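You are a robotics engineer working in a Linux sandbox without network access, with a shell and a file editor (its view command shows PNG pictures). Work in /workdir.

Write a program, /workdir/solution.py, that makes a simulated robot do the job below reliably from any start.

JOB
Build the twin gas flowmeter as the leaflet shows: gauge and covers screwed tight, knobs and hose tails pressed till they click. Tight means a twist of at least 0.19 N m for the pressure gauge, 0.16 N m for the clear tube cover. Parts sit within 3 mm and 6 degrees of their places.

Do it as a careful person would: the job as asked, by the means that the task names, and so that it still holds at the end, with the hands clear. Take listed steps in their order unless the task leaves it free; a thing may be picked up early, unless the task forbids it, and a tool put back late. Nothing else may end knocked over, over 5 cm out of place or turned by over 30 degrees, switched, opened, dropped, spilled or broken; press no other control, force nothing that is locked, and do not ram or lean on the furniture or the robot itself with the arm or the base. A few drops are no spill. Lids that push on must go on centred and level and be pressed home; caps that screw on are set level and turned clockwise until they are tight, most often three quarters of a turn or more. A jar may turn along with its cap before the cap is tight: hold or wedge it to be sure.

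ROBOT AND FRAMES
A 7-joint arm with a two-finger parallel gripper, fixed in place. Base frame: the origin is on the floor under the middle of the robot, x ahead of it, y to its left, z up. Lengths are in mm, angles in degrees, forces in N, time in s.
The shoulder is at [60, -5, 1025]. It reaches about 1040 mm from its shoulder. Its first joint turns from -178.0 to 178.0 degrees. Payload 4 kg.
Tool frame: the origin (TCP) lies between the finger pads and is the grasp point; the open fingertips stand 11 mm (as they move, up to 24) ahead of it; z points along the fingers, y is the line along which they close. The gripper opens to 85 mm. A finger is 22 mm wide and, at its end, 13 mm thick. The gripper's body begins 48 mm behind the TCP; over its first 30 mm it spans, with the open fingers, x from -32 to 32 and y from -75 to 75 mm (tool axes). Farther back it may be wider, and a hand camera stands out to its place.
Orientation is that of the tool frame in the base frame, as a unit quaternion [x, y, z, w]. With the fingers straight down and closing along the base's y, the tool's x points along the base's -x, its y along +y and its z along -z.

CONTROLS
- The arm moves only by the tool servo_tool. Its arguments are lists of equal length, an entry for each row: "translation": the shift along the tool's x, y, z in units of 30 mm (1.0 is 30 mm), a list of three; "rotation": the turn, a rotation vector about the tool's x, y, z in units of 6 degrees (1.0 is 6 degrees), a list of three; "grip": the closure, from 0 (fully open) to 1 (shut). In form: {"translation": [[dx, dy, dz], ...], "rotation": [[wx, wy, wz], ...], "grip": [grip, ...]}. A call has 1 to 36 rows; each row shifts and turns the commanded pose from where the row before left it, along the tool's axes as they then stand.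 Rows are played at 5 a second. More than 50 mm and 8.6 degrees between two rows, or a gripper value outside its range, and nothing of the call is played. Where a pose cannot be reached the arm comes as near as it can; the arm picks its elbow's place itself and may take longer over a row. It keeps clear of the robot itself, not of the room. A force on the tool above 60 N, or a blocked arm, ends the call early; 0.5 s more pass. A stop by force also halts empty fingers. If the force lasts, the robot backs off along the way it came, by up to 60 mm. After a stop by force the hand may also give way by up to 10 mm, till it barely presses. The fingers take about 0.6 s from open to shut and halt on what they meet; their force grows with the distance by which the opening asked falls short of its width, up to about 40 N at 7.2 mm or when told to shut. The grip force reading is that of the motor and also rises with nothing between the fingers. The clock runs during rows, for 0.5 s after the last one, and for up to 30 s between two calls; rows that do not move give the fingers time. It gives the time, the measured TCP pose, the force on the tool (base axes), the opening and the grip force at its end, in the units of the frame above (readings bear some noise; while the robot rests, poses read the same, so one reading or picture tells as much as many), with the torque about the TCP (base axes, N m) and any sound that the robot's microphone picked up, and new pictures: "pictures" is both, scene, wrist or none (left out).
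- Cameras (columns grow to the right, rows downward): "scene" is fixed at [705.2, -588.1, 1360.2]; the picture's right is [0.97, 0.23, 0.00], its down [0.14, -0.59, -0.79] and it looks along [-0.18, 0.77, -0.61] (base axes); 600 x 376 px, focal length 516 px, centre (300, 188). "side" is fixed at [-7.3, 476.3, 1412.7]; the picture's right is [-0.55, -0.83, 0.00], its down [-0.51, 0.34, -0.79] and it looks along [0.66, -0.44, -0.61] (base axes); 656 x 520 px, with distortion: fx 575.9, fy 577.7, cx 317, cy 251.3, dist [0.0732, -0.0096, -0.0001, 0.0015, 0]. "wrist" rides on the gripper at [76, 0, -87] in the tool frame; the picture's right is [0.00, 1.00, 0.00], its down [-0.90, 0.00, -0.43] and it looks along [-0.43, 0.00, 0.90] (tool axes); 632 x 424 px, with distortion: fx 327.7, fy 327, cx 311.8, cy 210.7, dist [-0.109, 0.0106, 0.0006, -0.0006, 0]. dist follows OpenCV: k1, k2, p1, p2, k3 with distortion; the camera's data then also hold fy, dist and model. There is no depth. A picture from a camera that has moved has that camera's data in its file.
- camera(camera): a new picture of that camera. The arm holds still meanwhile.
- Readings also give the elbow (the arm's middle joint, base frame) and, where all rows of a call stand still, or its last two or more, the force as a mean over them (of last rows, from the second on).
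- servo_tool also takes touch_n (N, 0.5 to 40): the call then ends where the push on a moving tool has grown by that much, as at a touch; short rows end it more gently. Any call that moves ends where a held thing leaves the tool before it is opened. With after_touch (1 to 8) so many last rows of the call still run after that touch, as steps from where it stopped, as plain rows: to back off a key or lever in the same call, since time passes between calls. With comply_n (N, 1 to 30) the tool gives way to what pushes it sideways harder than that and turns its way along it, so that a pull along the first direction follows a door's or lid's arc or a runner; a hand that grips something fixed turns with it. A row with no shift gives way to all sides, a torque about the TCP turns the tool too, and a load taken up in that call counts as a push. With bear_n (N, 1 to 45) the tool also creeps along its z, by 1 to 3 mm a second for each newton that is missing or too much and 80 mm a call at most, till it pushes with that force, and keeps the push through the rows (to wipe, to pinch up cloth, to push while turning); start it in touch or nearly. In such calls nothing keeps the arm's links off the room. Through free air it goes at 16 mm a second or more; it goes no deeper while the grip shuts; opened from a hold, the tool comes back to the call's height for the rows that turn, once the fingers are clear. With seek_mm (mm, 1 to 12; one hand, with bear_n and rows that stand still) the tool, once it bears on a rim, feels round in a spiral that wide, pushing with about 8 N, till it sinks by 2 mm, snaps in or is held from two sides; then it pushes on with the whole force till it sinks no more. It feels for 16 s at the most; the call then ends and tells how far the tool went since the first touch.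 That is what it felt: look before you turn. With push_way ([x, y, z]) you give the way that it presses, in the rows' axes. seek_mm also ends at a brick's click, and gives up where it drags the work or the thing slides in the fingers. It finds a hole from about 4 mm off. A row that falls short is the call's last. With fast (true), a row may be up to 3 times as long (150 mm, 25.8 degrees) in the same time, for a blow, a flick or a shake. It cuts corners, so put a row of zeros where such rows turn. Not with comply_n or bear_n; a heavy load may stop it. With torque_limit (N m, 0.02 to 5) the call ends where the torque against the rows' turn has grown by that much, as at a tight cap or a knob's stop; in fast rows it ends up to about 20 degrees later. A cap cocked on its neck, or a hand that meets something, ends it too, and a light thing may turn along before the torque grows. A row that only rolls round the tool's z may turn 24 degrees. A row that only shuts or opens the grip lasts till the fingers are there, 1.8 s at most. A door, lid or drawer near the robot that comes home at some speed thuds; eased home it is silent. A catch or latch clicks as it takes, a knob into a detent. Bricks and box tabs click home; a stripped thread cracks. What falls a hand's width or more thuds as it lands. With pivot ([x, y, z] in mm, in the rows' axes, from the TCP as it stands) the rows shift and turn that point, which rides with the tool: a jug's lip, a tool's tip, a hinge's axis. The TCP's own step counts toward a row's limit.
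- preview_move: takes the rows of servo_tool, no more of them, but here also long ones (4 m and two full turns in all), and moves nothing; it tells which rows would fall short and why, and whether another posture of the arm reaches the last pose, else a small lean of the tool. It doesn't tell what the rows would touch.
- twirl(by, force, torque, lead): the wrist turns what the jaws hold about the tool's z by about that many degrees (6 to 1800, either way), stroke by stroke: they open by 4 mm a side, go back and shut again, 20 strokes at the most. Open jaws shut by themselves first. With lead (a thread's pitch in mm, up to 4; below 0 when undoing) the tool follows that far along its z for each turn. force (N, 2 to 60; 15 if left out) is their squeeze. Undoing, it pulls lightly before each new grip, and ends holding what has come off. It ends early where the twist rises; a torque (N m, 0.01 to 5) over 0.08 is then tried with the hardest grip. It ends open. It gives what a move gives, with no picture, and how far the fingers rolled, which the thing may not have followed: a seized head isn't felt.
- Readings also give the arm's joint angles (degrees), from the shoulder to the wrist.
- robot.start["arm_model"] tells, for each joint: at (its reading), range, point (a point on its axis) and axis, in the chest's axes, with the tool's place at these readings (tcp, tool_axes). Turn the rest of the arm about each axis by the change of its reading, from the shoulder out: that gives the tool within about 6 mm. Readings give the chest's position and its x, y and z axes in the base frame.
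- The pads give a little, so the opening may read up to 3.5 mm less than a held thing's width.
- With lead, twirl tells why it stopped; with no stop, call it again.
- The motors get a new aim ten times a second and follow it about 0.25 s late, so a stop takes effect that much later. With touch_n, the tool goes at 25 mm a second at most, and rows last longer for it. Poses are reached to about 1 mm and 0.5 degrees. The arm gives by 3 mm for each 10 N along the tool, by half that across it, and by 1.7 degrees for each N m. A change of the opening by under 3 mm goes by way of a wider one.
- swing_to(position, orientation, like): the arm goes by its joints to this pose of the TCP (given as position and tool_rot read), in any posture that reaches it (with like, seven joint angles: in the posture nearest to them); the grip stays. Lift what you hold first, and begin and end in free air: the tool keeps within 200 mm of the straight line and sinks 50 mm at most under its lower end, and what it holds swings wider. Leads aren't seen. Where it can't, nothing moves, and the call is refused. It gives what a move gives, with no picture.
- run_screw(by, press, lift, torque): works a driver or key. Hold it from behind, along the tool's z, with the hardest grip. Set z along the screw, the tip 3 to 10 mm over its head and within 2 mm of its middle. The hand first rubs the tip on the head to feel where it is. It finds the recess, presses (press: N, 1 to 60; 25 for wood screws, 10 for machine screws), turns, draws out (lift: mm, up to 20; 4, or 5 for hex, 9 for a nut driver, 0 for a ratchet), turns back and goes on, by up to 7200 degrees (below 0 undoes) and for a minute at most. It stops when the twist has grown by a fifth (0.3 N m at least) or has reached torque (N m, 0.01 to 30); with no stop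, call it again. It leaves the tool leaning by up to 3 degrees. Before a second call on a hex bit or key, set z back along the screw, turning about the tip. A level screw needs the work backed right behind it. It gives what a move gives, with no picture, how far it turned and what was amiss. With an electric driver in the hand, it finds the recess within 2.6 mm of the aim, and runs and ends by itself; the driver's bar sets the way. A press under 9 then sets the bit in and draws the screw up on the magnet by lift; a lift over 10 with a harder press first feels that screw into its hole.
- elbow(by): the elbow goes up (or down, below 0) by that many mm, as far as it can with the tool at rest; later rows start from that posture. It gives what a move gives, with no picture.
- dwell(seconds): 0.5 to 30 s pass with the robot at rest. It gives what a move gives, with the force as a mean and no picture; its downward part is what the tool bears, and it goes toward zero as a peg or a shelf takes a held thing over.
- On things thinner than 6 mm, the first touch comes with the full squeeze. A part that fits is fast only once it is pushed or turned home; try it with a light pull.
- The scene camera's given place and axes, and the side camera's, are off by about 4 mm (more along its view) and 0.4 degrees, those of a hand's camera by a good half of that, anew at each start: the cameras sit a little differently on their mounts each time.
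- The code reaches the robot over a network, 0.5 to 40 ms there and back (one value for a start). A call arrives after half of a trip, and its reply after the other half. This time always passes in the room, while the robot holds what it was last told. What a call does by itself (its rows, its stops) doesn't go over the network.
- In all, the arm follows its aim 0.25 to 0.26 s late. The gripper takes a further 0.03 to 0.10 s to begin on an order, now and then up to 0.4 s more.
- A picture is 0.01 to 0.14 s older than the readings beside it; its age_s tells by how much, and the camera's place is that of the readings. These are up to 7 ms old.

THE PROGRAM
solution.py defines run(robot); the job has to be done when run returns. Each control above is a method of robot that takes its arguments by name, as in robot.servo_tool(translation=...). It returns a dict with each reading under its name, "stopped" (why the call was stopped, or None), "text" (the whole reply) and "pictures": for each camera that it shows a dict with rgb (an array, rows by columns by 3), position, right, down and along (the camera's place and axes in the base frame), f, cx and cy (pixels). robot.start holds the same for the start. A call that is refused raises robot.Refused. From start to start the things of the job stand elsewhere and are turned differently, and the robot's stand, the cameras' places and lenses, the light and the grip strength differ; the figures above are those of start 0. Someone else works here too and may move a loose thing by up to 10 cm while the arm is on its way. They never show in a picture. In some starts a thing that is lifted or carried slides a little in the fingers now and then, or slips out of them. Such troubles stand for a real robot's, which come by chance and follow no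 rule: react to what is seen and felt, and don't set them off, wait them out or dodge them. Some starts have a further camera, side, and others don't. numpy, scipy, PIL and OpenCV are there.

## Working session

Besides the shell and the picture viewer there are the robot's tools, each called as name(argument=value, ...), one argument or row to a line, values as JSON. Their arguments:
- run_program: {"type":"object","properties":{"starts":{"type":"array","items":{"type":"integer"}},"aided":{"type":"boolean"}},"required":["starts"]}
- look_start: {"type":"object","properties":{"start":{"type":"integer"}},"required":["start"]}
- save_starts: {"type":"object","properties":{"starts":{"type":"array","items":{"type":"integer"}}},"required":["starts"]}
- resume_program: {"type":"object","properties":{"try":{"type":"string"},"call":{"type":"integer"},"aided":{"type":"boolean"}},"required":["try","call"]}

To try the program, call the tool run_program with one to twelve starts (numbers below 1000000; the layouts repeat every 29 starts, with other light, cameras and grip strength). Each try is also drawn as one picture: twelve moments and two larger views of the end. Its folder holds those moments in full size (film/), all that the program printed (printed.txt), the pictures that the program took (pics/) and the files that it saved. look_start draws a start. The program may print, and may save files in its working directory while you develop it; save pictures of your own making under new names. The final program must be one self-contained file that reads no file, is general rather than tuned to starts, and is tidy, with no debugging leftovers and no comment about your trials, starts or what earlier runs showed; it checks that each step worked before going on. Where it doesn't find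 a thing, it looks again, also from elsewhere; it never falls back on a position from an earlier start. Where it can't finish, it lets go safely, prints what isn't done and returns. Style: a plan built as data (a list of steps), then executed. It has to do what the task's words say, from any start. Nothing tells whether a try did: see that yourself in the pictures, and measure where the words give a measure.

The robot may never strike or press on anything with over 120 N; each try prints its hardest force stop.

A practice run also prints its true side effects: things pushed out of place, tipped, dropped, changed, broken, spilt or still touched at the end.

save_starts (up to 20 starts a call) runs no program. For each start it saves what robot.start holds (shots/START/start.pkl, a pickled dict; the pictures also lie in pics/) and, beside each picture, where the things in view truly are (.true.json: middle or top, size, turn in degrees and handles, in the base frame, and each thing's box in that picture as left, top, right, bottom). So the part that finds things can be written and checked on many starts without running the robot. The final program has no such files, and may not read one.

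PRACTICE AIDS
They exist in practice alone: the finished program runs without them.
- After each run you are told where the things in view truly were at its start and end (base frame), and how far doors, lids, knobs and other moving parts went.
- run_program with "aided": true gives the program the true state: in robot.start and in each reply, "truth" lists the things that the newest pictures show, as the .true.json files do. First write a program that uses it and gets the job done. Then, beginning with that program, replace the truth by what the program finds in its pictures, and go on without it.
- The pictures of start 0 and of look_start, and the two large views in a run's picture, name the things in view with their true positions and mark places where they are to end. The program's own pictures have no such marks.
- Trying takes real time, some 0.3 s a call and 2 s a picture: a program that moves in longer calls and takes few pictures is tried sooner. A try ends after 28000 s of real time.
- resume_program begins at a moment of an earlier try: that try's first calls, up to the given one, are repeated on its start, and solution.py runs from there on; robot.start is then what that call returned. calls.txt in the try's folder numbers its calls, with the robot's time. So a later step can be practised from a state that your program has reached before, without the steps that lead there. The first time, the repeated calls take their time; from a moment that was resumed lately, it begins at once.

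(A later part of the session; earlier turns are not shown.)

run_program(
  starts=[246,247,248,249,250,251,252,253,254,255],
)

```text
start 246: the program ran to its end; ended at 1481 s after 781 calls; force stops 0; side effects: none; picture: runs/033_start246/film.png
truly, at the start (base frame, mm): gas block middle [701.0, 30.0, 768.0], turned 57.0 degrees; rubber seal cup middle [459.0, 350.0, 769.0], turned -31.0 degrees; scale tube middle [551.0, 342.0, 784.0], turned -45.0 degrees; red float middle [539.0, 420.0, 749.0], turned -36.0 degrees; white tube stopper middle [448.0, 410.0, 750.0], turned -91.0 degrees; rubber seal cup middle [411.0, 304.0, 769.0], turned -86.0 degrees; scale tube middle [597.0, 297.0, 784.0], turned -45.0 degrees; red float middle [446.0, 108.0, 749.0], turned 8.0 degrees; white tube stopper middle [402.0, 431.0, 750.0], turned 100.0 degrees; pressure gauge middle [442.0, 187.0, 776.0], turned -45.0 degrees; clear tube cover middle [501.0, 388.0, 811.0], turned -45.0 degrees; green valve knob middle [462.0, 279.0, 769.0], turned -142.0 degrees; brass hose tail middle [635.0, 477.0, 760.0], turned 65.0 degrees; clear tube cover middle [601.0, 215.0, 811.0], turned -3.0 degrees; green valve knob middle [641.0, 260.0, 769.0], turned 149.0 degrees; brass hose tail middle [723.0, 240.0, 760.0], turned -141.0 degrees
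truly, at the end (base frame, mm): gas block middle [702.0, 30.0, 768.0], turned 57.0 degrees; rubber seal cup middle [724.0, 90.0, 788.0], turned -79.0 degrees; scale tube middle [657.0, -14.0, 823.0], turned -51.0 degrees; red float middle [724.0, 89.0, 812.0], turned -68.0 degrees; white tube stopper middle [725.0, 90.0, 865.0], turned 140.0 degrees; rubber seal cup middle [656.0, -14.0, 788.0], turned -129.0 degrees; scale tube middle [725.0, 90.0, 823.0], turned -66.0 degrees; red float middle [656.0, -14.0, 812.0], turned 160.0 degrees; white tube stopper middle [657.0, -14.0, 865.0], turned 46.0 degrees; pressure gauge middle [690.0, 38.0, 803.0], turned -63.0 degrees; clear tube cover middle [656.0, -14.0, 831.0], turned -79.0 degrees; green valve knob middle [714.0, -8.0, 794.0], turned 153.0 degrees; brass hose tail middle [690.0, -46.0, 802.0], turned 16.0 degrees; clear tube cover middle [724.0, 90.0, 831.0], turned -11.0 degrees; green valve knob middle [742.0, 34.0, 794.0], turned 93.0 degrees; brass hose tail middle [766.0, 72.0, 801.0], turned -155.0 degrees
The flowmeter is built.

start 247: the program ran to its end; ended at 1483 s after 759 calls; force stops 0; side effects: none; picture: runs/033_start247/film.png
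truly, at the start (base frame, mm): gas block middle [698.0, 126.0, 768.0], turned 113.0 degrees; rubber seal cup middle [541.0, 439.0, 769.0], turned -136.0 degrees; scale tube middle [547.0, 483.0, 784.0], turned -46.0 degrees; red float middle [591.0, 255.0, 749.0], turned 144.0 degrees; white tube stopper middle [677.0, 355.0, 750.0], turned 105.0 degrees; rubber seal cup middle [492.0, 236.0, 769.0], turned -36.0 degrees; scale tube middle [592.0, 437.0, 784.0], turned -46.0 degrees; red float middle [492.0, 608.0, 749.0], turned 91.0 degrees; white tube stopper middle [327.0, 311.0, 750.0], turned 61.0 degrees; pressure gauge middle [436.0, 329.0, 776.0], turned -46.0 degrees; clear tube cover middle [458.0, 403.0, 811.0], turned 166.0 degrees; green valve knob middle [369.0, 371.0, 769.0], turned 94.0 degrees; brass hose tail middle [300.0, 437.0, 760.0], turned -11.0 degrees; clear tube cover middle [647.0, 401.0, 811.0], turned -64.0 degrees; green valve knob middle [578.0, 350.0, 769.0], turned 43.0 degrees; brass hose tail middle [585.0, 621.0, 760.0], turned 22.0 degrees
truly, at the end (base frame, mm): gas block middle [698.0, 126.0, 768.0], turned 113.0 degrees; rubber seal cup middle [662.0, 178.0, 788.0], turned -147.0 degrees; scale tube middle [663.0, 178.0, 823.0], turned -74.0 degrees; red float middle [710.0, 63.0, 812.0], turned 49.0 degrees; white tube stopper middle [663.0, 178.0, 865.0], turned 42.0 degrees; rubber seal cup middle [710.0, 63.0, 788.0], turned -61.0 degrees; scale tube middle [710.0, 63.0, 823.0], turned -33.0 degrees; red float middle [663.0, 179.0, 812.0], turned 47.0 degrees; white tube stopper middle [710.0, 63.0, 865.0], turned 17.0 degrees; pressure gauge middle [686.0, 121.0, 803.0], turned -70.0 degrees; clear tube cover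 middle [710.0, 63.0, 831.0], turned 131.0 degrees; green valve knob middle [737.0, 115.0, 794.0], turned 124.0 degrees; brass hose tail middle [755.0, 73.0, 802.0], turned -22.0 degrees; clear tube cover middle [662.0, 178.0, 831.0], turned -74.0 degrees; green valve knob middle [718.0, 161.0, 794.0], turned 26.0 degrees; brass hose tail middle [701.0, 203.0, 802.0], turned -50.0 degrees
The flowmeter is built.

start 248: the program ran to its end; ended at 2038 s after 1031 calls; force stops 0; side effects: none; picture: runs/033_start248/film.png
truly, at the start (base frame, mm): gas block middle [828.0, -27.0, 768.0], turned 118.0 degrees; rubber seal cup middle [401.0, 209.0, 769.0], turned -43.0 degrees; scale tube middle [549.0, 335.0, 784.0], turned -43.0 degrees; red float middle [354.0, 388.0, 749.0], turned 148.0 degrees; white tube stopper middle [445.0, 463.0, 750.0], turned 97.0 degrees; rubber seal cup middle [435.0, 250.0, 769.0], turned 59.0 degrees; scale tube middle [596.0, 292.0, 784.0], turned -43.0 degrees; red float middle [582.0, 364.0, 749.0], turned 1.0 degrees; white tube stopper middle [455.0, 49.0, 750.0], turned -46.0 degrees; pressure gauge middle [446.0, 176.0, 776.0], turned -43.0 degrees; clear tube cover middle [469.0, 359.0, 811.0], turned -128.0 degrees; green valve knob middle [384.0, 267.0, 769.0], turned -87.0 degrees; brass hose tail middle [559.0, 420.0, 760.0], turned 35.0 degrees; clear tube cover middle [508.0, 229.0, 811.0], turned -50.0 degrees; green valve knob middle [585.0, 150.0, 769.0], turned 149.0 degrees; brass hose tail middle [571.0, 50.0, 760.0], turned -38.0 degrees
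truly, at the end (base frame, mm): gas block middle [828.0, -27.0, 768.0], turned 118.0 degrees; rubber seal cup middle [845.0, -89.0, 788.0], turned 8.0 degrees; scale tube middle [845.0, -90.0, 823.0], turned -144.0 degrees; red float middle [845.0, -90.0, 812.0], turned -179.0 degrees; white tube stopper middle [845.0, -89.0, 865.0], turned 100.0 degrees; rubber seal cup middle [787.0, 21.0, 788.0], turned 118.0 degrees; scale tube middle [787.0, 21.0, 823.0], turned -84.0 degrees; red float middle [787.0, 21.0, 812.0], turned -103.0 degrees; white tube stopper middle [787.0, 21.0, 865.0], turned -58.0 degrees; pressure gauge middle [816.0, -34.0, 803.0], turned -136.0 degrees; clear tube cover middle [787.0, 21.0, 831.0], turned -115.0 degrees; green valve knob middle [868.0, -35.0, 794.0], turned -54.0 degrees; brass hose tail middle [823.0, 49.0, 802.0], turned -47.0 degrees; clear tube cover middle [845.0, -89.0, 831.0], turned -21.0 degrees; green valve knob middle [844.0, 9.0, 794.0], turned 94.0 degrees; brass hose tail middle [888.0, -75.0, 802.0], turned 12.0 degrees
The flowmeter is built.

start 249: the program ran to its end; ended at 4930 s after 2039 calls; force stops 0; side effects: none; picture: runs/033_start249/film.png
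truly, at the start (base frame, mm): gas block middle [719.0, 77.0, 768.0], turned -178.0 degrees; rubber seal cup middle [409.0, 390.0, 769.0], turned 75.0 degrees; scale tube middle [445.0, 481.0, 784.0], turned -45.0 degrees; red float middle [354.0, 243.0, 749.0], turned 139.0 degrees; white tube stopper middle [602.0, 342.0, 750.0], turned 130.0 degrees; rubber seal cup middle [415.0, 545.0, 769.0], turned 43.0 degrees; scale tube middle [490.0, 436.0, 784.0], turned -45.0 degrees; red float middle [585.0, 251.0, 749.0], turned 176.0 degrees; white tube stopper middle [657.0, 269.0, 750.0], turned 155.0 degrees; pressure gauge middle [335.0, 326.0, 776.0], turned -45.0 degrees; clear tube cover middle [378.0, 503.0, 811.0], turned 126.0 degrees; green valve knob middle [361.0, 436.0, 769.0], turned -18.0 degrees; brass hose tail middle [169.0, 321.0, 760.0], turned 151.0 degrees; clear tube cover middle [490.0, 371.0, 811.0], turned -39.0 degrees; green valve knob middle [317.0, 399.0, 769.0], turned -138.0 degrees; brass hose tail middle [427.0, 128.0, 760.0], turned -28.0 degrees
truly, at the end (base frame, mm): gas block middle [719.0, 77.0, 768.0], turned -178.0 degrees; rubber seal cup middle [658.0, 62.0, 789.0], turned 62.0 degrees; scale tube middle [786.0, 76.0, 824.0], turned -155.0 degrees; red float middle [354.0, 243.0, 749.0], turned 139.0 degrees; white tube stopper middle [602.0, 342.0, 750.0], turned 130.0 degrees; rubber seal cup middle [782.0, 67.0, 791.0], turned -151.0 degrees; scale tube middle [767.0, 85.0, 787.0], turned -73.0 degrees; red float middle [585.0, 251.0, 749.0], turned 176.0 degrees; white tube stopper middle [657.0, 269.0, 750.0], turned 155.0 degrees; pressure gauge middle [719.0, 64.0, 803.0], turned -85.0 degrees; clear tube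 cover middle [378.0, 503.0, 811.0], turned 126.0 degrees; green valve knob middle [743.0, 110.0, 794.0], turned -55.0 degrees; brass hose tail middle [788.0, 111.0, 802.0], turned -166.0 degrees; clear tube cover middle [490.0, 371.0, 811.0], turned -39.0 degrees; green valve knob middle [693.0, 108.0, 794.0], turned 174.0 degrees; brass hose tail middle [648.0, 106.0, 802.0], turned -37.0 degrees
stand the left scale tube in its cup: the scale tube does not sit in its place
stand the right scale tube in its cup: the scale tube cannot be brought to the block
stand the right scale tube in its cup: the scale tube cannot be brought to the block
stand the right scale tube in its cup: the scale tube cannot be brought to the block
stand the right scale tube in its cup: the scale tube cannot be brought to the block
stand the right scale tube in its cup: the scale tube cannot be brought to the block
stand the right scale tube in its cup: the fingers met something beside the scale tube
stand the right scale tube in its cup: the fingers met something beside the scale tube
Not done: stand the right scale tube in its cup; drop the left float into its tube; drop the right float into its tube; put the stopper on the left tube; put the stopper on the right tube; screw the left tube cover tight; screw the right tube cover tight

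start 250: the program ran to its end; ended at 1600 s after 865 calls; force stops 0; side effects: none; picture: runs/033_start250/film.png
truly, at the start (base frame, mm): gas block middle [746.0, 115.0, 768.0], turned 8.0 degrees; rubber seal cup middle [612.0, 365.0, 769.0], turned -37.0 degrees; scale tube middle [622.0, 413.0, 784.0], turned -45.0 degrees; red float middle [390.0, 289.0, 749.0], turned 166.0 degrees; white tube stopper middle [475.0, 447.0, 750.0], turned 150.0 degrees; rubber seal cup middle [626.0, 260.0, 769.0], turned 95.0 degrees; scale tube middle [667.0, 368.0, 784.0], turned -45.0 degrees; red float middle [409.0, 273.0, 749.0], turned -49.0 degrees; white tube stopper middle [378.0, 248.0, 750.0], turned 31.0 degrees; pressure gauge middle [513.0, 258.0, 776.0], turned -45.0 degrees; clear tube cover middle [560.0, 327.0, 811.0], turned 26.0 degrees; green valve knob middle [588.0, 195.0, 769.0], turned 173.0 degrees; brass hose tail middle [635.0, 514.0, 760.0], turned -174.0 degrees; clear tube cover middle [713.0, 318.0, 811.0], turned -45.0 degrees; green valve knob middle [640.0, 335.0, 769.0], turned 63.0 degrees; brass hose tail middle [517.0, 498.0, 760.0], turned -66.0 degrees
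truly, at the end (base frame, mm): gas block middle [746.0, 115.0, 768.0], turned 8.0 degrees; rubber seal cup middle [805.0, 137.0, 788.0], turned -24.0 degrees; scale tube middle [682.0, 119.0, 823.0], turned -68.0 degrees; red float middle [805.0, 137.0, 812.0], turned -87.0 degrees; white tube stopper middle [805.0, 137.0, 865.0], turned 39.0 degrees; rubber seal cup middle [682.0, 119.0, 788.0], turned 82.0 degrees; scale tube middle [804.0, 137.0, 823.0], turned -35.0 degrees; red float middle [682.0, 119.0, 812.0], turned 20.0 degrees; white tube stopper middle [682.0, 119.0, 865.0], turned 4.0 degrees; pressure gauge middle [744.0, 128.0, 803.0], turned -59.0 degrees; clear tube cover middle [683.0, 119.0, 831.0], turned 12.0 degrees; green valve knob middle [726.0, 80.0, 794.0], turned -170.0 degrees; brass hose tail middle [820.0, 94.0, 802.0], turned 136.0 degrees; clear tube cover middle [805.0, 138.0, 831.0], turned -57.0 degrees; green valve knob middle [775.0, 88.0, 794.0], turned -130.0 degrees; brass hose tail middle [681.0, 74.0, 802.0], turned -106.0 degrees
The flowmeter is built.

start 251: the program ran to its end; ended at 1570 s after 867 calls; force stops 0; side effects: none; picture: runs/033_start251/film.png
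truly, at the start (base frame, mm): gas block middle [730.0, 42.0, 768.0], turned -119.0 degrees; rubber seal cup middle [539.0, 141.0, 769.0], turned -92.0 degrees; scale tube middle [587.0, 378.0, 784.0], turned -45.0 degrees; red float middle [747.0, 317.0, 749.0], turned -97.0 degrees; white tube stopper middle [325.0, 283.0, 750.0], turned 171.0 degrees; rubber seal cup middle [682.0, 307.0, 769.0], turned -102.0 degrees; scale tube middle [632.0, 332.0, 784.0], turned -45.0 degrees; red float middle [759.0, 284.0, 749.0], turned 37.0 degrees; white tube stopper middle [388.0, 196.0, 750.0], turned -26.0 degrees; pressure gauge middle [477.0, 223.0, 776.0], turned -45.0 degrees; clear tube cover middle [469.0, 320.0, 811.0], turned -9.0 degrees; green valve knob middle [447.0, 257.0, 769.0], turned 122.0 degrees; brass hose tail middle [567.0, 56.0, 760.0], turned -173.0 degrees; clear tube cover middle [546.0, 431.0, 811.0], turned 72.0 degrees; green valve knob middle [632.0, 257.0, 769.0], turned -11.0 degrees; brass hose tail middle [318.0, 238.0, 760.0], turned 43.0 degrees
truly, at the end (base frame, mm): gas block middle [730.0, 42.0, 768.0], turned -119.0 degrees; rubber seal cup middle [712.0, -18.0, 788.0], turned -108.0 degrees; scale tube middle [712.0, -19.0, 823.0], turned -128.0 degrees; red float middle [711.0, -19.0, 812.0], turned -134.0 degrees; white tube stopper middle [771.0, 91.0, 865.0], turned 6.0 degrees; rubber seal cup middle [772.0, 90.0, 788.0], turned -106.0 degrees; scale tube middle [771.0, 91.0, 823.0], turned -68.0 degrees; red float middle [771.0, 91.0, 812.0], turned 9.0 degrees; white tube stopper middle [712.0, -18.0, 865.0], turned -58.0 degrees; pressure gauge middle [742.0, 36.0, 803.0], turned 9.0 degrees; clear tube cover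 middle [712.0, -18.0, 831.0], turned -43.0 degrees; green valve knob middle [690.0, 36.0, 794.0], turned 41.0 degrees; brass hose tail middle [669.0, -4.0, 802.0], turned -166.0 degrees; clear tube cover middle [772.0, 90.0, 831.0], turned 27.0 degrees; green valve knob middle [715.0, 80.0, 794.0], turned -58.0 degrees; brass hose tail middle [736.0, 119.0, 802.0], turned -109.0 degrees
screw the pressure gauge tight: the pressure gauge does not catch its thread
seat the right seal cup: the seal cup slipped out of the fingers
The flowmeter is built.

start 252: the program ran to its end; ended at 1274 s after 710 calls; force stops 0; side effects: none; picture: runs/033_start252/film.png
truly, at the start (base frame, mm): gas block middle [670.0, 121.0, 768.0], turned -176.0 degrees; rubber seal cup middle [278.0, 340.0, 769.0], turned -63.0 degrees; scale tube middle [481.0, 413.0, 784.0], turned -45.0 degrees; red float middle [527.0, 202.0, 749.0], turned -129.0 degrees; white tube stopper middle [489.0, 511.0, 750.0], turned 46.0 degrees; rubber seal cup middle [506.0, 290.0, 769.0], turned 60.0 degrees; scale tube middle [526.0, 368.0, 784.0], turned -45.0 degrees; red float middle [327.0, 476.0, 749.0], turned -109.0 degrees; white tube stopper middle [403.0, 537.0, 750.0], turned -141.0 degrees; pressure gauge middle [371.0, 258.0, 776.0], turned -45.0 degrees; clear tube cover middle [569.0, 318.0, 811.0], turned 89.0 degrees; green valve knob middle [315.0, 365.0, 769.0], turned 31.0 degrees; brass hose tail middle [376.0, 114.0, 760.0], turned -132.0 degrees; clear tube cover middle [414.0, 216.0, 811.0], turned -57.0 degrees; green valve knob middle [399.0, 400.0, 769.0], turned 22.0 degrees; brass hose tail middle [508.0, 7.0, 760.0], turned 68.0 degrees
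truly, at the end (base frame, mm): gas block middle [670.0, 122.0, 768.0], turned -176.0 degrees; rubber seal cup middle [609.0, 104.0, 788.0], turned -111.0 degrees; scale tube middle [608.0, 104.0, 823.0], turned -79.0 degrees; red float middle [608.0, 103.0, 812.0], turned -68.0 degrees; white tube stopper middle [733.0, 113.0, 865.0], turned -5.0 degrees; rubber seal cup middle [733.0, 113.0, 788.0], turned 13.0 degrees; scale tube middle [733.0, 113.0, 823.0], turned -123.0 degrees; red float middle [733.0, 113.0, 812.0], turned -167.0 degrees; white tube stopper middle [609.0, 104.0, 865.0], turned 172.0 degrees; pressure gauge middle [671.0, 108.0, 803.0], turned 22.0 degrees; clear tube cover middle [733.0, 113.0, 831.0], turned 74.0 degrees; green valve knob middle [643.0, 151.0, 794.0], turned -50.0 degrees; brass hose tail middle [598.0, 148.0, 802.0], turned -137.0 degrees; clear tube cover middle [609.0, 104.0, 831.0], turned -78.0 degrees; green valve knob middle [693.0, 155.0, 794.0], turned 5.0 degrees; brass hose tail middle [738.0, 158.0, 802.0], turned -9.0 degrees
The flowmeter is built.

start 253: the program ran to its end; ended at 1884 s after 1022 calls; force stops 0; side effects: none; picture: runs/033_start253/film.png
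truly, at the start (base frame, mm): gas block middle [714.0, -4.0, 768.0], turned 156.0 degrees; rubber seal cup middle [413.0, 290.0, 770.0], turned 75.0 degrees; scale tube middle [495.0, 390.0, 784.0], turned -44.0 degrees; red float middle [567.0, 392.0, 749.0], turned 166.0 degrees; white tube stopper middle [291.0, 347.0, 750.0], turned 79.0 degrees; rubber seal cup middle [484.0, 233.0, 769.0], turned 138.0 degrees; scale tube middle [541.0, 346.0, 784.0], turned -44.0 degrees; red float middle [518.0, 54.0, 749.0], turned 16.0 degrees; white tube stopper middle [729.0, 243.0, 750.0], turned 145.0 degrees; pressure gauge middle [389.0, 232.0, 776.0], turned -44.0 degrees; clear tube cover middle [433.0, 416.0, 811.0], turned 134.0 degrees; green valve knob middle [412.0, 369.0, 769.0], turned 177.0 degrees; brass hose tail middle [294.0, 207.0, 760.0], turned 177.0 degrees; clear tube cover middle [585.0, 318.0, 811.0], turned 37.0 degrees; green valve knob middle [533.0, 283.0, 769.0], turned -126.0 degrees; brass hose tail middle [639.0, 236.0, 760.0], turned 20.0 degrees
truly, at the end (base frame, mm): gas block middle [714.0, -4.0, 768.0], turned 156.0 degrees; rubber seal cup middle [652.0, 8.0, 788.0], turned 25.0 degrees; scale tube middle [652.0, 8.0, 823.0], turned -43.0 degrees; red float middle [765.0, -41.0, 812.0], turned -14.0 degrees; white tube stopper middle [765.0, -41.0, 865.0], turned -56.0 degrees; rubber seal cup middle [765.0, -41.0, 788.0], turned 170.0 degrees; scale tube middle [765.0, -42.0, 823.0], turned -38.0 degrees; red float middle [652.0, 8.0, 812.0], turned 22.0 degrees; white tube stopper middle [652.0, 8.0, 865.0], turned -8.0 degrees; pressure gauge middle [709.0, -17.0, 803.0], turned -73.0 degrees; clear tube cover middle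 [652.0, 8.0, 831.0], turned 91.0 degrees; green valve knob middle [704.0, 35.0, 794.0], turned 44.0 degrees; brass hose tail middle [663.0, 53.0, 802.0], turned 140.0 degrees; clear tube cover middle [766.0, -42.0, 831.0], turned 14.0 degrees; green valve knob middle [750.0, 14.0, 794.0], turned -156.0 degrees; brass hose tail middle [791.0, -4.0, 802.0], turned -34.0 degrees
put the stopper on the left tube: the stopper slipped out of the fingers
screw the left tube cover tight: the tube cover does not catch its thread
The flowmeter is built.

start 254: the program ran to its end; ended at 1465 s after 785 calls; force stops 0; side effects: none; picture: runs/033_start254/film.png
truly, at the start (base frame, mm): gas block middle [709.0, -30.0, 768.0], turned -5.0 degrees; rubber seal cup middle [481.0, 240.0, 769.0], turned 173.0 degrees; scale tube middle [516.0, 378.0, 784.0], turned -45.0 degrees; red float middle [587.0, 198.0, 749.0], turned 31.0 degrees; white tube stopper middle [368.0, 419.0, 750.0], turned -98.0 degrees; rubber seal cup middle [409.0, 319.0, 769.0], turned 72.0 degrees; scale tube middle [561.0, 332.0, 784.0], turned -45.0 degrees; red float middle [317.0, 185.0, 749.0], turned 85.0 degrees; white tube stopper middle [287.0, 216.0, 750.0], turned 140.0 degrees; pressure gauge middle [407.0, 223.0, 776.0], turned -45.0 degrees; clear tube cover middle [429.0, 397.0, 811.0], turned 151.0 degrees; green valve knob middle [348.0, 332.0, 769.0], turned 138.0 degrees; brass hose tail middle [271.0, 339.0, 760.0], turned -150.0 degrees; clear tube cover middle [576.0, 267.0, 811.0], turned -115.0 degrees; green valve knob middle [496.0, 187.0, 769.0], turned -46.0 degrees; brass hose tail middle [659.0, 183.0, 760.0], turned 148.0 degrees
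truly, at the end (base frame, mm): gas block middle [709.0, -30.0, 768.0], turned -5.0 degrees; rubber seal cup middle [772.0, -22.0, 788.0], turned 66.0 degrees; scale tube middle [648.0, -11.0, 823.0], turned -84.0 degrees; red float middle [772.0, -23.0, 812.0], turned -62.0 degrees; white tube stopper middle [773.0, -22.0, 865.0], turned -63.0 degrees; rubber seal cup middle [648.0, -11.0, 788.0], turned 18.0 degrees; scale tube middle [772.0, -22.0, 823.0], turned -126.0 degrees; red float middle [648.0, -11.0, 812.0], turned 66.0 degrees; white tube stopper middle [648.0, -11.0, 865.0], turned 96.0 degrees; pressure gauge middle [710.0, -16.0, 803.0], turned -75.0 degrees; clear tube cover middle [648.0, -11.0, 831.0], turned 106.0 degrees; green valve knob middle [681.0, -59.0, 794.0], turned 84.0 degrees; brass hose tail middle [636.0, -55.0, 802.0], turned 146.0 degrees; clear tube cover middle [772.0, -22.0, 831.0], turned -136.0 degrees; green valve knob middle [731.0, -64.0, 794.0], turned -79.0 degrees; brass hose tail middle [776.0, -68.0, 802.0], turned 126.0 degrees
The flowmeter is built.

start 255: the program ran to its end; ended at 1346 s after 756 calls; force stops 0; side effects: none; picture: runs/033_start255/film.png
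truly, at the start (base frame, mm): gas block middle [676.0, 153.0, 768.0], turned -45.0 degrees; rubber seal cup middle [457.0, 252.0, 769.0], turned 60.0 degrees; scale tube middle [516.0, 448.0, 784.0], turned -45.0 degrees; red float middle [530.0, 527.0, 749.0], turned -114.0 degrees; white tube stopper middle [338.0, 274.0, 750.0], turned 151.0 degrees; rubber seal cup middle [506.0, 242.0, 769.0], turned 153.0 degrees; scale tube middle [561.0, 403.0, 784.0], turned -45.0 degrees; red float middle [573.0, 478.0, 749.0], turned -19.0 degrees; white tube stopper middle [392.0, 179.0, 750.0], turned -38.0 degrees; pressure gauge middle [407.0, 293.0, 776.0], turned -45.0 degrees; clear tube cover middle [418.0, 460.0, 811.0], turned 137.0 degrees; green valve knob middle [412.0, 390.0, 769.0], turned 60.0 degrees; brass hose tail middle [802.0, 274.0, 760.0], turned -107.0 degrees; clear tube cover middle [590.0, 320.0, 811.0], turned -17.0 degrees; green valve knob middle [346.0, 373.0, 769.0], turned -101.0 degrees; brass hose tail middle [629.0, 51.0, 760.0], turned 85.0 degrees
truly, at the end (base frame, mm): gas block middle [676.0, 153.0, 768.0], turned -45.0 degrees; rubber seal cup middle [729.0, 118.0, 788.0], turned 21.0 degrees; scale tube middle [641.0, 206.0, 823.0], turned -70.0 degrees; red float middle [642.0, 205.0, 812.0], turned -148.0 degrees; white tube stopper middle [642.0, 205.0, 865.0], turned 126.0 degrees; rubber seal cup middle [642.0, 206.0, 788.0], turned 141.0 degrees; scale tube middle [729.0, 118.0, 823.0], turned -72.0 degrees; red float middle [729.0, 118.0, 812.0], turned -46.0 degrees; white tube stopper middle [729.0, 119.0, 865.0], turned 66.0 degrees; pressure gauge middle [686.0, 162.0, 803.0], turned -65.0 degrees; clear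 tube cover middle [642.0, 206.0, 831.0], turned 105.0 degrees; green valve knob middle [636.0, 148.0, 794.0], turned 12.0 degrees; brass hose tail middle [604.0, 180.0, 802.0], turned -59.0 degrees; clear tube cover middle [730.0, 119.0, 831.0], turned -30.0 degrees; green valve knob middle [672.0, 113.0, 794.0], turned -143.0 degrees; brass hose tail middle [703.0, 81.0, 802.0], turned 87.0 degrees
drop the left float into its tube: the float is no longer where it was
The flowmeter is built.
```

```bash
cd /workdir/dev; ./lg 033_start249 | awk '/push_in cup -1/{f=1} f' | head -150 | cut -c1-190
```

```text
 587 #331 push_in cup -1 (5s)
 597 #334 . elbow tcp [388.4 384.6 894.8] az18 F [-0.6, 1.1, 0.8] Tz -0.01 gap 85.3 q [5 -4 57 -27] 
 599 #337 sight <cup [410. 391. 770.] s0 > .. m1.02
 600 #338 tcp [410.7 389.7 828.7] az18 F [-0.4, 0.5, 0.0] Tz -0.01 gap 35.7 q [5 -4 51 -26] 
 601 #339 tcp [410. 390.3 828.8] az18 F [-0.8, -0.5, -0.9] Tz -0.01 gap 35.7 q [5 -4 50 -26] 
 603 #340 tcp [406.6 391.2 809.5] az18 F [0.6, 0.0, -0.2] Tz -0.01 gap 35.7 q [5 -4 47 -26] 
 604 #341 tcp [411.2 388.5 798.7] az18 F [-0.3, 0.4, 0.2] Tz -0.02 gap 35.7 q [5 -4 46 -26] 
 605 #342 tcp [408.1 390.6 796.1] az18 F [-0.1, 0.1, 0.1] Tz 0.02 gap 35.7 q [5 -4 45 -26] 
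 606 #343 tcp [409.6 390.6 793.] az18 F [0.6, 0.1, 0.0] Tz -0.01 gap 35.7 q [5 -4 45 -26] 
 608 #344 tcp [409.5 390.5 792.9] az18 F [0.2, -0.5, -0.1] Tz -0.03 gap 22.5 q [5 -4 45 -26] 
 608 #344 take <cup [410. 391. 770.] s0 > => T(P[410. 391. 794.] az18 t0 > P[657. 62. 813.] az6 t0 w23+13 ) (1s)
 617 #349 carry P[657. 62. 835.] az6 t1
 617 #349 bring cup 1 => T(P[410. 391. 794.] az18 t0 > P[657. 62. 813.] az6 t0 w23+13 ) (1s)
 618 #350 foot [658. 61.9 797.8] az6 F [-0.2, 0.0, 0.4] Tz 0.0 gap 22.5 q [7 -6 60 4] 
 619 #351 foot [657. 61.9 795.1] az6 F [0.0, -0.2, 0.1] Tz 0.02 gap 22.5 q [7 -6 59 4] 
 620 #352 foot [657.6 61.9 791.1] az6 F [0.3, 0.3, 0.2] Tz 0.02 gap 22.5 q [7 -6 59 4] 
 621 #353 foot [656.5 62.8 790.] az6 F [0.2, -0.2, 0.0] Tz 0.01 gap 22.5 q [7 -6 59 4] 
 623 #354 foot [657.7 62.4 782.5] az6 F [-0.6, 0.0, 0.6] Tz 0.0 [0.03, -0.01] gap 22.5 q [7 -6 58 4] STOP 10
 625 #355 foot [657.4 62.1 782.5] az6 F [-0.4, 0.7, 2.1] Tz 0.06 [0.08, -0.02] gap 22.5 q [7 -6 58 4] STOP 8
 625 #355 enter [657.13 61.66 788.] 19 [4 12] foot-mouth [0.32 0.44 -5.5]
 636 #364 inspect cup 1 => <cup [657. 62. 788.] s1 > (1s)
 636 #364 confirm cup 1 (1s)
 636 #364 push_in cup 1 (2s)
 646 #367 . elbow tcp [463.5 461.6 880.9] az-44 F [0.3, 0.2, 0.6] Tz 0.01 gap 85.2 q [22 -3 71 -94] 
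 647 #369 sight <tube [490. 436. 784.] s0 > .. m0.71
 649 #370 tcp [463.7 461.3 879.1] az-45 F [0.5, 0.7, 1.1] Tz -0.02 gap 85.2 q [23 -3 71 -95] 
 650 #371 tcp [489.1 436.8 876.2] az-45 F [0.1, 0.3, -0.4] Tz 0.02 gap 29.9 q [22 -2 69 -92] 
 651 #372 tcp [489.5 435.7 861.5] az-45 F [0.1, 0.0, 0.2] Tz -0.01 gap 29.9 q [22 -3 68 -91] 
 653 #373 tcp [491. 434.4 840.8] az-45 F [-0.6, 0.0, -0.1] Tz 0.0 gap 29.9 q [22 -3 65 -91] 
 654 #374 tcp [489.4 435.8 832.3] az-45 F [-0.2, -0.4, -0.1] Tz 0.01 gap 29.9 q [22 -3 64 -92] 
 655 #375 tcp [489.8 436.3 828.2] az-45 F [0.4, 1.3, -0.1] Tz -0.01 gap 29.9 q [22 -3 64 -92] 
 656 #376 tcp [490.5 435.6 826.3] az-45 F [0.3, 0.4, 0.3] Tz 0.01 gap 29.9 q [22 -3 63 -92] 
 657 #377 tcp [490.5 435.6 826.1] az-45 F [-0.1, -0.3, -0.1] Tz -0.01 gap 15.7 q [22 -3 63 -92] 
 657 #377 take <tube [490. 436. 784.] s0 > => T(P[490. 436. 826.] az-45 t15 > P[781. 66. 865.] az5 t15 w16+13 ) (2s)
 667 #382 carry P[781. 66. 907.] az5 t15
 667 #382 bring tube -1 => T(P[490. 436. 826.] az-45 t15 > P[781. 66. 865.] az5 t15 w16+13 ) (2s)
 669 #383 foot [781.2 66. 805.] az5 F [0.4, 0.1, -0.2] Tz -0.02 gap 15.7 q [3 -3 60 2] 
 670 #384 foot [781.3 65.9 802.8] az5 F [-0.5, -0.6, -0.2] Tz -0.02 gap 15.7 q [3 -3 59 2] 
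 671 #385 foot [782.1 66.9 800.6] az5 F [0.2, -0.2, -0.2] Tz 0.02 gap 15.7 q [3 -3 59 2] 
 671 #386 foot [780.3 64.8 800.2] az5 F [0.0, 0.2, -0.5] Tz -0.03 gap 15.7 q [3 -3 59 2] 
 673 #387 foot [780.2 64.3 797.9] az5 F [-0.2, -1.0, 0.1] Tz -0.02 [-0.01, 0.02] gap 15.7 q [3 -3 58 2] STOP 6
 676 #388 foot [782.2 64.4 797.5] az6 F [0.6, -0.2, 1.5] Tz -0.02 [0.0, 0.01] gap 15.7 q [3 -3 57 2] STOP 12
 678 #389 foot [781.3 65.7 810.8] az6 F [-0.2, 0.7, 0.1] Tz -0.05 gap 15.7 q [3 -3 60 2] 
 679 #390 foot [783.3 63.9 805.6] az6 F [-0.3, 0.1, 0.3] Tz 0.0 gap 15.7 q [3 -3 60 2] 
 680 #391 foot [781.9 65.9 804.] az6 F [-0.9, -0.3, -0.3] Tz -0.02 gap 15.7 q [3 -3 59 2] 
 680 #392 foot [781.6 67. 800.9] az6 F [-0.1, 0.3, 0.2] Tz -0.04 gap 15.7 q [3 -3 59 2] 
 681 #393 foot [782.3 65.2 799.] az6 F [-0.2, -0.1, -0.8] Tz -0.02 gap 15.7 q [3 -3 59 2] 
 683 #394 foot [782.5 65.3 797.4] az6 F [1.3, 0.9, 0.2] Tz 0.01 [0.02, -0.06] gap 15.7 q [3 -3 58 2] STOP 5
 686 #395 foot [783.5 64.4 796.7] az6 F [0.0, 0.0, 1.0] Tz 0.01 [0.01, -0.04] gap 15.7 q [3 -3 57 2] STOP 11
 687 #396 foot [781.9 64.5 810.4] az6 F [-0.1, 0.2, 0.0] Tz -0.04 gap 15.7 q [3 -3 60 2] 
 688 #397 foot [781.9 66.3 806.] az6 F [0.1, 1.0, -0.4] Tz 0.01 gap 15.7 q [3 -3 60 2] 
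 689 #398 foot [783.1 67.9 803.3] az6 F [-1.0, 0.5, -0.1] Tz -0.04 gap 15.7 q [3 -3 60 2] 
 690 #399 foot [780.5 66.4 801.2] az6 F [-0.3, 0.2, -0.2] Tz 0.0 gap 15.7 q [3 -3 59 2] 
 691 #400 foot [782.3 67.9 799.5] az6 F [0.4, -0.2, -0.1] Tz 0.03 gap 15.7 q [3 -3 59 2] 
 693 #401 foot [781.9 67.8 797.4] az6 F [-0.1, 0.5, 1.7] Tz -0.03 [0.01, 0.04] gap 15.7 q [3 -3 59 2] STOP 6
 696 #402 foot [782.1 67.3 797.2] az6 F [1.4, 0.1, 0.4] Tz 0.03 [0.01, -0.01] gap 15.7 q [3 -3 59 2] STOP 12
 698 #403 foot [782.1 67.8 809.3] az6 F [0.6, 0.6, 0.7] Tz -0.01 gap 15.7 q [3 -3 60 2] 
 698 #404 foot [780. 67. 806.4] az6 F [-1.2, 0.3, -0.3] Tz -0.02 gap 15.7 q [3 -3 60 2] 
 700 #405 foot [780.4 67.2 803.1] az6 F [0.0, 0.2, -0.1] Tz 0.02 gap 15.7 q [3 -3 59 2] 
 700 #406 foot [780.6 67.3 801.1] az6 F [0.4, -0.1, 0.2] Tz 0.04 gap 15.7 q [3 -3 59 2] 
 701 #407 foot [780.9 65.7 798.9] az6 F [-0.3, 0.0, 0.1] Tz -0.01 gap 15.7 q [3 -3 59 2] 
 703 #408 foot [781.2 66.5 797.5] az6 F [0.2, 0.5, 0.6] Tz -0.02 [0.05, 0.01] gap 15.7 q [3 -3 58 2] STOP 6
 706 #409 foot [782.4 66.6 797.] az6 F [0.5, 0.7, 0.4] Tz -0.01 [-0.02, -0.03] gap 15.7 q [3 -3 57 2] STOP 11
 707 #410 foot [779.5 64.9 808.7] az6 F [0.0, 0.4, -0.4] Tz 0.03 gap 15.7 q [3 -3 60 2] 
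 708 #411 foot [780. 65.5 806.8] az6 F [0.1, 0.0, 0.7] Tz -0.02 gap 15.7 q [3 -3 60 2] 
 709 #412 foot [779.8 66.9 804.4] az6 F [0.2, -0.5, 0.1] Tz 0.01 gap 15.7 q [3 -3 60 2] 
 710 #413 foot [781.4 65.7 800.3] az6 F [0.2, 0.4, -0.6] Tz -0.01 gap 15.7 q [3 -3 59 2] 
 711 #414 foot [779.1 66.4 799.4] az6 F [-0.2, -0.1, 0.2] Tz -0.01 gap 15.7 q [3 -3 59 2] 
 712 #415 foot [779.5 65.3 797.4] az6 F [0.3, -0.9, 1.8] Tz 0.01 [0.01, -0.03] gap 15.7 q [3 -3 59 2] STOP 6
 715 #416 foot [781.4 65.6 797.1] az6 F [1.4, 0.1, 1.2] Tz -0.01 [0.02, -0.05] gap 15.7 q [3 -3 57 2] STOP 11
 717 #417 foot [779.1 65.5 810.6] az6 F [0.0, -0.1, -0.7] Tz 0.01 gap 15.7 q [3 -3 59 2] 
 718 #418 foot [781.6 65.6 805.4] az6 F [0.5, 0.5, -0.1] Tz 0.01 gap 15.7 q [3 -3 59 2] 
 719 #419 foot [780.5 64.7 803.9] az6 F [-0.1, -0.6, -0.2] Tz -0.01 gap 15.7 q [3 -3 58 2] 
 720 #420 foot [779.6 63.6 800.6] az6 F [-0.9, -0.2, -0.1] Tz -0.01 gap 15.7 q [3 -3 58 2] 
 720 #421 foot [779.8 65.2 798.5] az6 F [0.4, -0.4, -0.9] Tz 0.01 gap 15.7 q [3 -3 58 2] 
 722 #422 foot [781. 65. 797.2] az6 F [-0.1, -0.1, 0.2] Tz 0.0 [-0.01, 0.0] gap 15.7 q [3 -3 58 2] STOP 5
 725 #423 foot [781.3 66.3 797.1] az6 F [0.1, -0.3, -0.1] Tz -0.03 [0.0, 0.01] gap 15.7 q [3 -3 58 2] STOP 11
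 726 #424 foot [781. 65.1 809.6] az6 F [-0.7, -0.4, -0.5] Tz -0.02 gap 15.7 q [3 -3 59 2] 
 727 #425 foot [780.9 65. 806.] az6 F [-0.3, -0.2, 0.0] Tz -0.03 gap 15.7 q [3 -3 59 2] 
 728 #426 foot [783.5 66.3 803.8] az6 F [-0.4, 0.5, -1.1] Tz 0.01 gap 15.7 q [3 -3 59 2] 
 729 #427 foot [780.6 63.4 801.5] az6 F [-0.6, -0.7, -0.4] Tz 0.03 gap 15.7 q [3 -3 58 2] 
 730 #428 foot [782. 65.3 799.3] az6 F [-0.8, 0.1, 0.5] Tz 0.02 gap 15.7 q [3 -3 58 2] 
 732 #429 foot [781.7 65.3 797.2] az6 F [-0.6, 0.1, 1.1] Tz -0.03 [0.01, -0.01] gap 15.7 q [3 -3 58 2] STOP 5
 735 #430 foot [782.6 65.6 796.7] az6 F [0.8, -1.0, 1.9] Tz 0.03 [-0.01, -0.02] gap 15.7 q [3 -3 57 2] STOP 12
 737 #431 foot [781.4 65.8 808.5] az6 F [0.1, -0.8, -0.1] Tz -0.02 gap 15.7 q [3 -3 60 2] 
 738 #432 foot [783.9 65. 806.6] az6 F [-0.2, 0.0, -1.0] Tz -0.05 gap 15.7 q [3 -3 60 2] 
 739 #433 foot [783.5 66.7 803.3] az6 F [0.0, -0.5, -0.8] Tz -0.02 gap 15.7 q [3 -3 59 2] 
 739 #434 foot [783.1 65.8 801.9] az6 F [0.2, -0.4, -0.6] Tz 0.01 gap 15.7 q [3 -3 59 2] 
 740 #435 foot [783.9 65.5 797.8] az6 F [0.7, 1.2, -0.5] Tz -0.01 gap 15.7 q [3 -3 59 2] 
 742 #436 foot [783.7 65.4 796.9] az6 F [-0.3, 0.2, -0.2] Tz -0.02 [0.05, 0.0] gap 15.7 q [3 -3 59 2] STOP 6
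 745 #437 foot [785.2 65.5 795.8] az6 F [-0.8, 0.1, 1.2] Tz -0.01 [-0.01, -0.04] gap 15.7 q [3 -3 57 2] STOP 13
 747 #438 foot [784.6 64.7 808.9] az6 F [-0.2, -0.7, -0.9] Tz 0.01 gap 15.7 q [3 -3 61 2] 
 748 #439 foot [782.2 67.9 806.4] az6 F [0.3, -0.1, -0.5] Tz -0.01 gap 15.7 q [3 -3 60 2] 
 749 #440 foot [782.4 67.7 802.3] az6 F [0.1, 0.1, -0.1] Tz 0.01 gap 15.7 q [3 -3 60 2] 
 750 #441 foot [782.3 67.7 802.3] az6 F [-0.2, 1.1, -1.3] Tz 0.01 gap 15.7 q [3 -3 60 2] 
 750 #442 foot [784.2 67.8 798.3] az6 F [1.0, -0.2, -0.8] Tz 0.0 gap 15.7 q [3 -3 59 2] 
 752 #443 foot [784.3 67.7 795.9] az6 F [0.7, -0.4, 1.0] Tz 0.01 [0.04, 0.03] gap 15.7 q [3 -3 59 2] STOP 6
 755 #444 foot [786.3 67.2 795.1] az6 F [-0.4, 0.2, 1.7] Tz 0.0 [0.0, 0.08] gap 15.7 q [2 -3 58 2] STOP 13
 757 #445 foot [786.4 67.3 808.4] az6 F [0.2, -0.6, 0.1] Tz 0.0 gap 15.7 q [2 -3 59 2] 
 758 #446 foot [782.1 69. 805.7] az6 F [0.5, -0.9, -0.5] Tz 0.01 gap 15.7 q [2 -3 58 2] 
 759 #447 foot [780.6 67.4 802.8] az6 F [0.6, -0.1, 0.4] Tz 0.01 gap 15.7 q [2 -3 58 2] 
 760 #448 foot [781.4 68.3 801.6] az6 F [-0.5, -0.3, 0.3] Tz 0.0 gap 15.7 q [2 -3 58 2] 
 761 #449 foot [781.6 68.2 798.6] az6 F [-0.1, -0.2, -0.8] Tz 0.02 gap 15.7 q [2 -3 57 2] 
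 765 #450 foot [780.1 68.8 779.7] az6 F [-0.7, 0.6, -0.3] Tz -0.02 [-0.03, 0.06] gap 15.7 q [2 -3 55 2] STOP 19
 767 #451 foot [781.1 69.5 776.4] az6 F [-3.3, 0.1, 5.1] Tz -0.04 gap 15.7 q [2 -3 55 2] 
 767 #451 enter [781.06 65.84 797.5] 24.5 [4 12] foot-mouth [0.08 3.67 -21.1]
 779 #456 . elbow tcp [722.3 5.9 937.5] az45 F [-0.4, 0.3, 0.8] Tz -0.01 gap 85.5 q [-9 -79 47 127] 
 796 #462 . elbow tcp [713.8 112.2 1022.6] az-35 F [-1.0, 0.8, -0.1] Tz 0.0 gap 85.5 q [9 70 49 -112] 
 799 #464 inspect tube -1 (1s)
 799 #464 /push_in/confirm SETBACK the scale tube does not sit in its place
 803 #466 empty_hand
 817 #471 . swing tcp [611.8 -109.5 1070.2] az84 F [-0.3, -1.3, -0.5] Tz -0.02 gap 85.5 q [-2 -13 95 101] 
 840 #491 take_stock => . missing ['scale tube'] (2s)
 849 #493 . elbow tcp [722.9 9.4 865.2] az45 F [0.2, 1.3, -0.2] Tz -0.03 gap 85.5 q [0 -90 52 140] 
 865 #499 . elbow tcp [711.9 113.8 1022.3] az-35 F [-0.4, 0.1, 1.2] Tz -0.01 gap 85.5 q [22 63 44 -109] 
 869 #502 inspect tube -1 (1s)
 869 #502 check_column -1
 869 #502 check_column 1
 869 #502 search tube False False => [] (2s)
 916 #509 . elbow tcp [686.8 41.5 888.7] az27 F [0.3, 0.4, 0.1] Tz -0.03 gap 85.5 q [-10 64 -24 -33] 
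 929 #512 . swing tcp [685.7 44.3 1070.8] az27 F [-0.2, -0.1, -0.1] Tz -0.01 gap 85.5 q [0 -59 30 79] 
 933 #515 study <tube [769. 85. 788.] s88 > => [<tube [767. 84. 788.] s92 > 0.56] m0.56 (8s)
 933 #515 search tube True False => [] (41s)
 933 #515 find_missing (43s)
 933 #515 recover (45s)
 948 #520 sight <tube [445. 481. 784.] s0 > .. m0.72
 949 #521 tcp [458.1 446.8 878.4] az111 F [-0.1, 0.1, -0.4] Tz 0.01 gap 85.5 q [7 -22 58 83] 
 950 #522 tcp [445.8 483.1 876.9] az111 F [0.0, 0.9, -0.3] Tz 0.0 gap 28.9 q [7 -22 59 78] 
 951 #523 tcp [443.7 480. 877.4] az111 F [0.6, -0.4, 0.5] Tz 0.01 gap 28.9 q [7 -22 58 79] 
 952 #524 tcp [444.3 480.8 861.4] az111 F [0.8, 0.2, -0.5] Tz 0.04 gap 28.9 q [6 -22 56 79] 
 954 #525 tcp [444. 479.5 841.9] az111 F [-0.1, 0.4, 0.3] Tz -0.02 gap 28.9 q [7 -24 54 81] 
 956 #526 tcp [445.5 481.3 831.6] az111 F [0.3, -0.1, -0.4] Tz -0.01 gap 28.9 q [7 -24 53 81] 
 956 #527 tcp [444.7 480.3 829.3] az111 F [-0.5, 0.6, 0.6] Tz 0.02 gap 28.9 q [7 -24 53 81] 
 957 #528 tcp [443.2 481.4 825.5] az111 F [0.0, 0.5, 0.0] Tz 0.0 gap 28.9 q [7 -24 52 81] 
 959 #529 tcp [443.3 481.1 826.] az111 F [0.9, 0.3, 0.4] Tz -0.01 gap 16.1 q [7 -24 53 81] 
 959 #529 take <tube [445. 481. 784.] s0 > => T(P[445. 481. 826.] az111 t15 > P[781. 66. 865.] az5 t15 w16+13 ) (1s)
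 969 #533 . elbow foot [780.3 68.1 859.5] az5 F [-0.8, -0.3, -0.5] Tz 0.01 gap 16.1 q [12 -11 68 5] 
 970 #534 carry P[782. 66. 906.] az5 t15
 970 #534 bring tube -1 => T(P[445. 481. 826.] az111 t15 > P[781. 66. 865.] az5 t15 w16+13 ) (1s)
 972 #535 foot [782.6 67.6 807.] az5 F [0.6, -0.8, -0.4] Tz 0.01 gap 16.1 q [11 -11 60 5] 
 973 #536 foot [779.9 64.8 803.7] az5 F [-0.1, 0.2, -1.0] Tz 0.0 gap 16.1 q [11 -11 59 5] 
 974 #537 foot [780.9 66.1 800.5] az5 F [0.1, 0.7, -0.6] Tz 0.0 gap 16.1 q [11 -11 59 5] 
 974 #538 foot [781.2 65.9 799.3] az5 F [0.2, 0.6, 0.1] Tz 0.0 gap 16.1 q [11 -11 59 5] 
 976 #539 foot [782. 65.9 795.9] az5 F [0.6, 0.6, 0.3] Tz 0.01 [-0.03, -0.02] gap 16.1 q [11 -11 59 5] STOP 7
 981 #540 foot [783.1 65.7 782.9] az5 F [-1.0, 0.2, 0.9] Tz 0.03 [-0.01, 0.04] gap 16.1 q [11 -11 56 6] STOP 19
 981 #540 enter [781.06 65.84 797.5] 24.5 [4 12] foot-mouth [2.07 -0.17 -14.6]
 992 #545 . elbow tcp [724. 7.5 938.1] az45 F [-0.6, -1.1, 1.0] Tz -0.02 gap 85.3 q [-17 -75 42 126] 
 1009 #551 . elbow tcp [713. 114.3 1021.] az-35 F [0.0, -0.4, 0.2] Tz -0.01 gap 85.3 q [24 61 43 -108] 
 1013 #553 inspect tube -1 => <tube [782. 66. 821.] s0 > (1s)
 1013 #553 confirm tube -1 (1s)
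```

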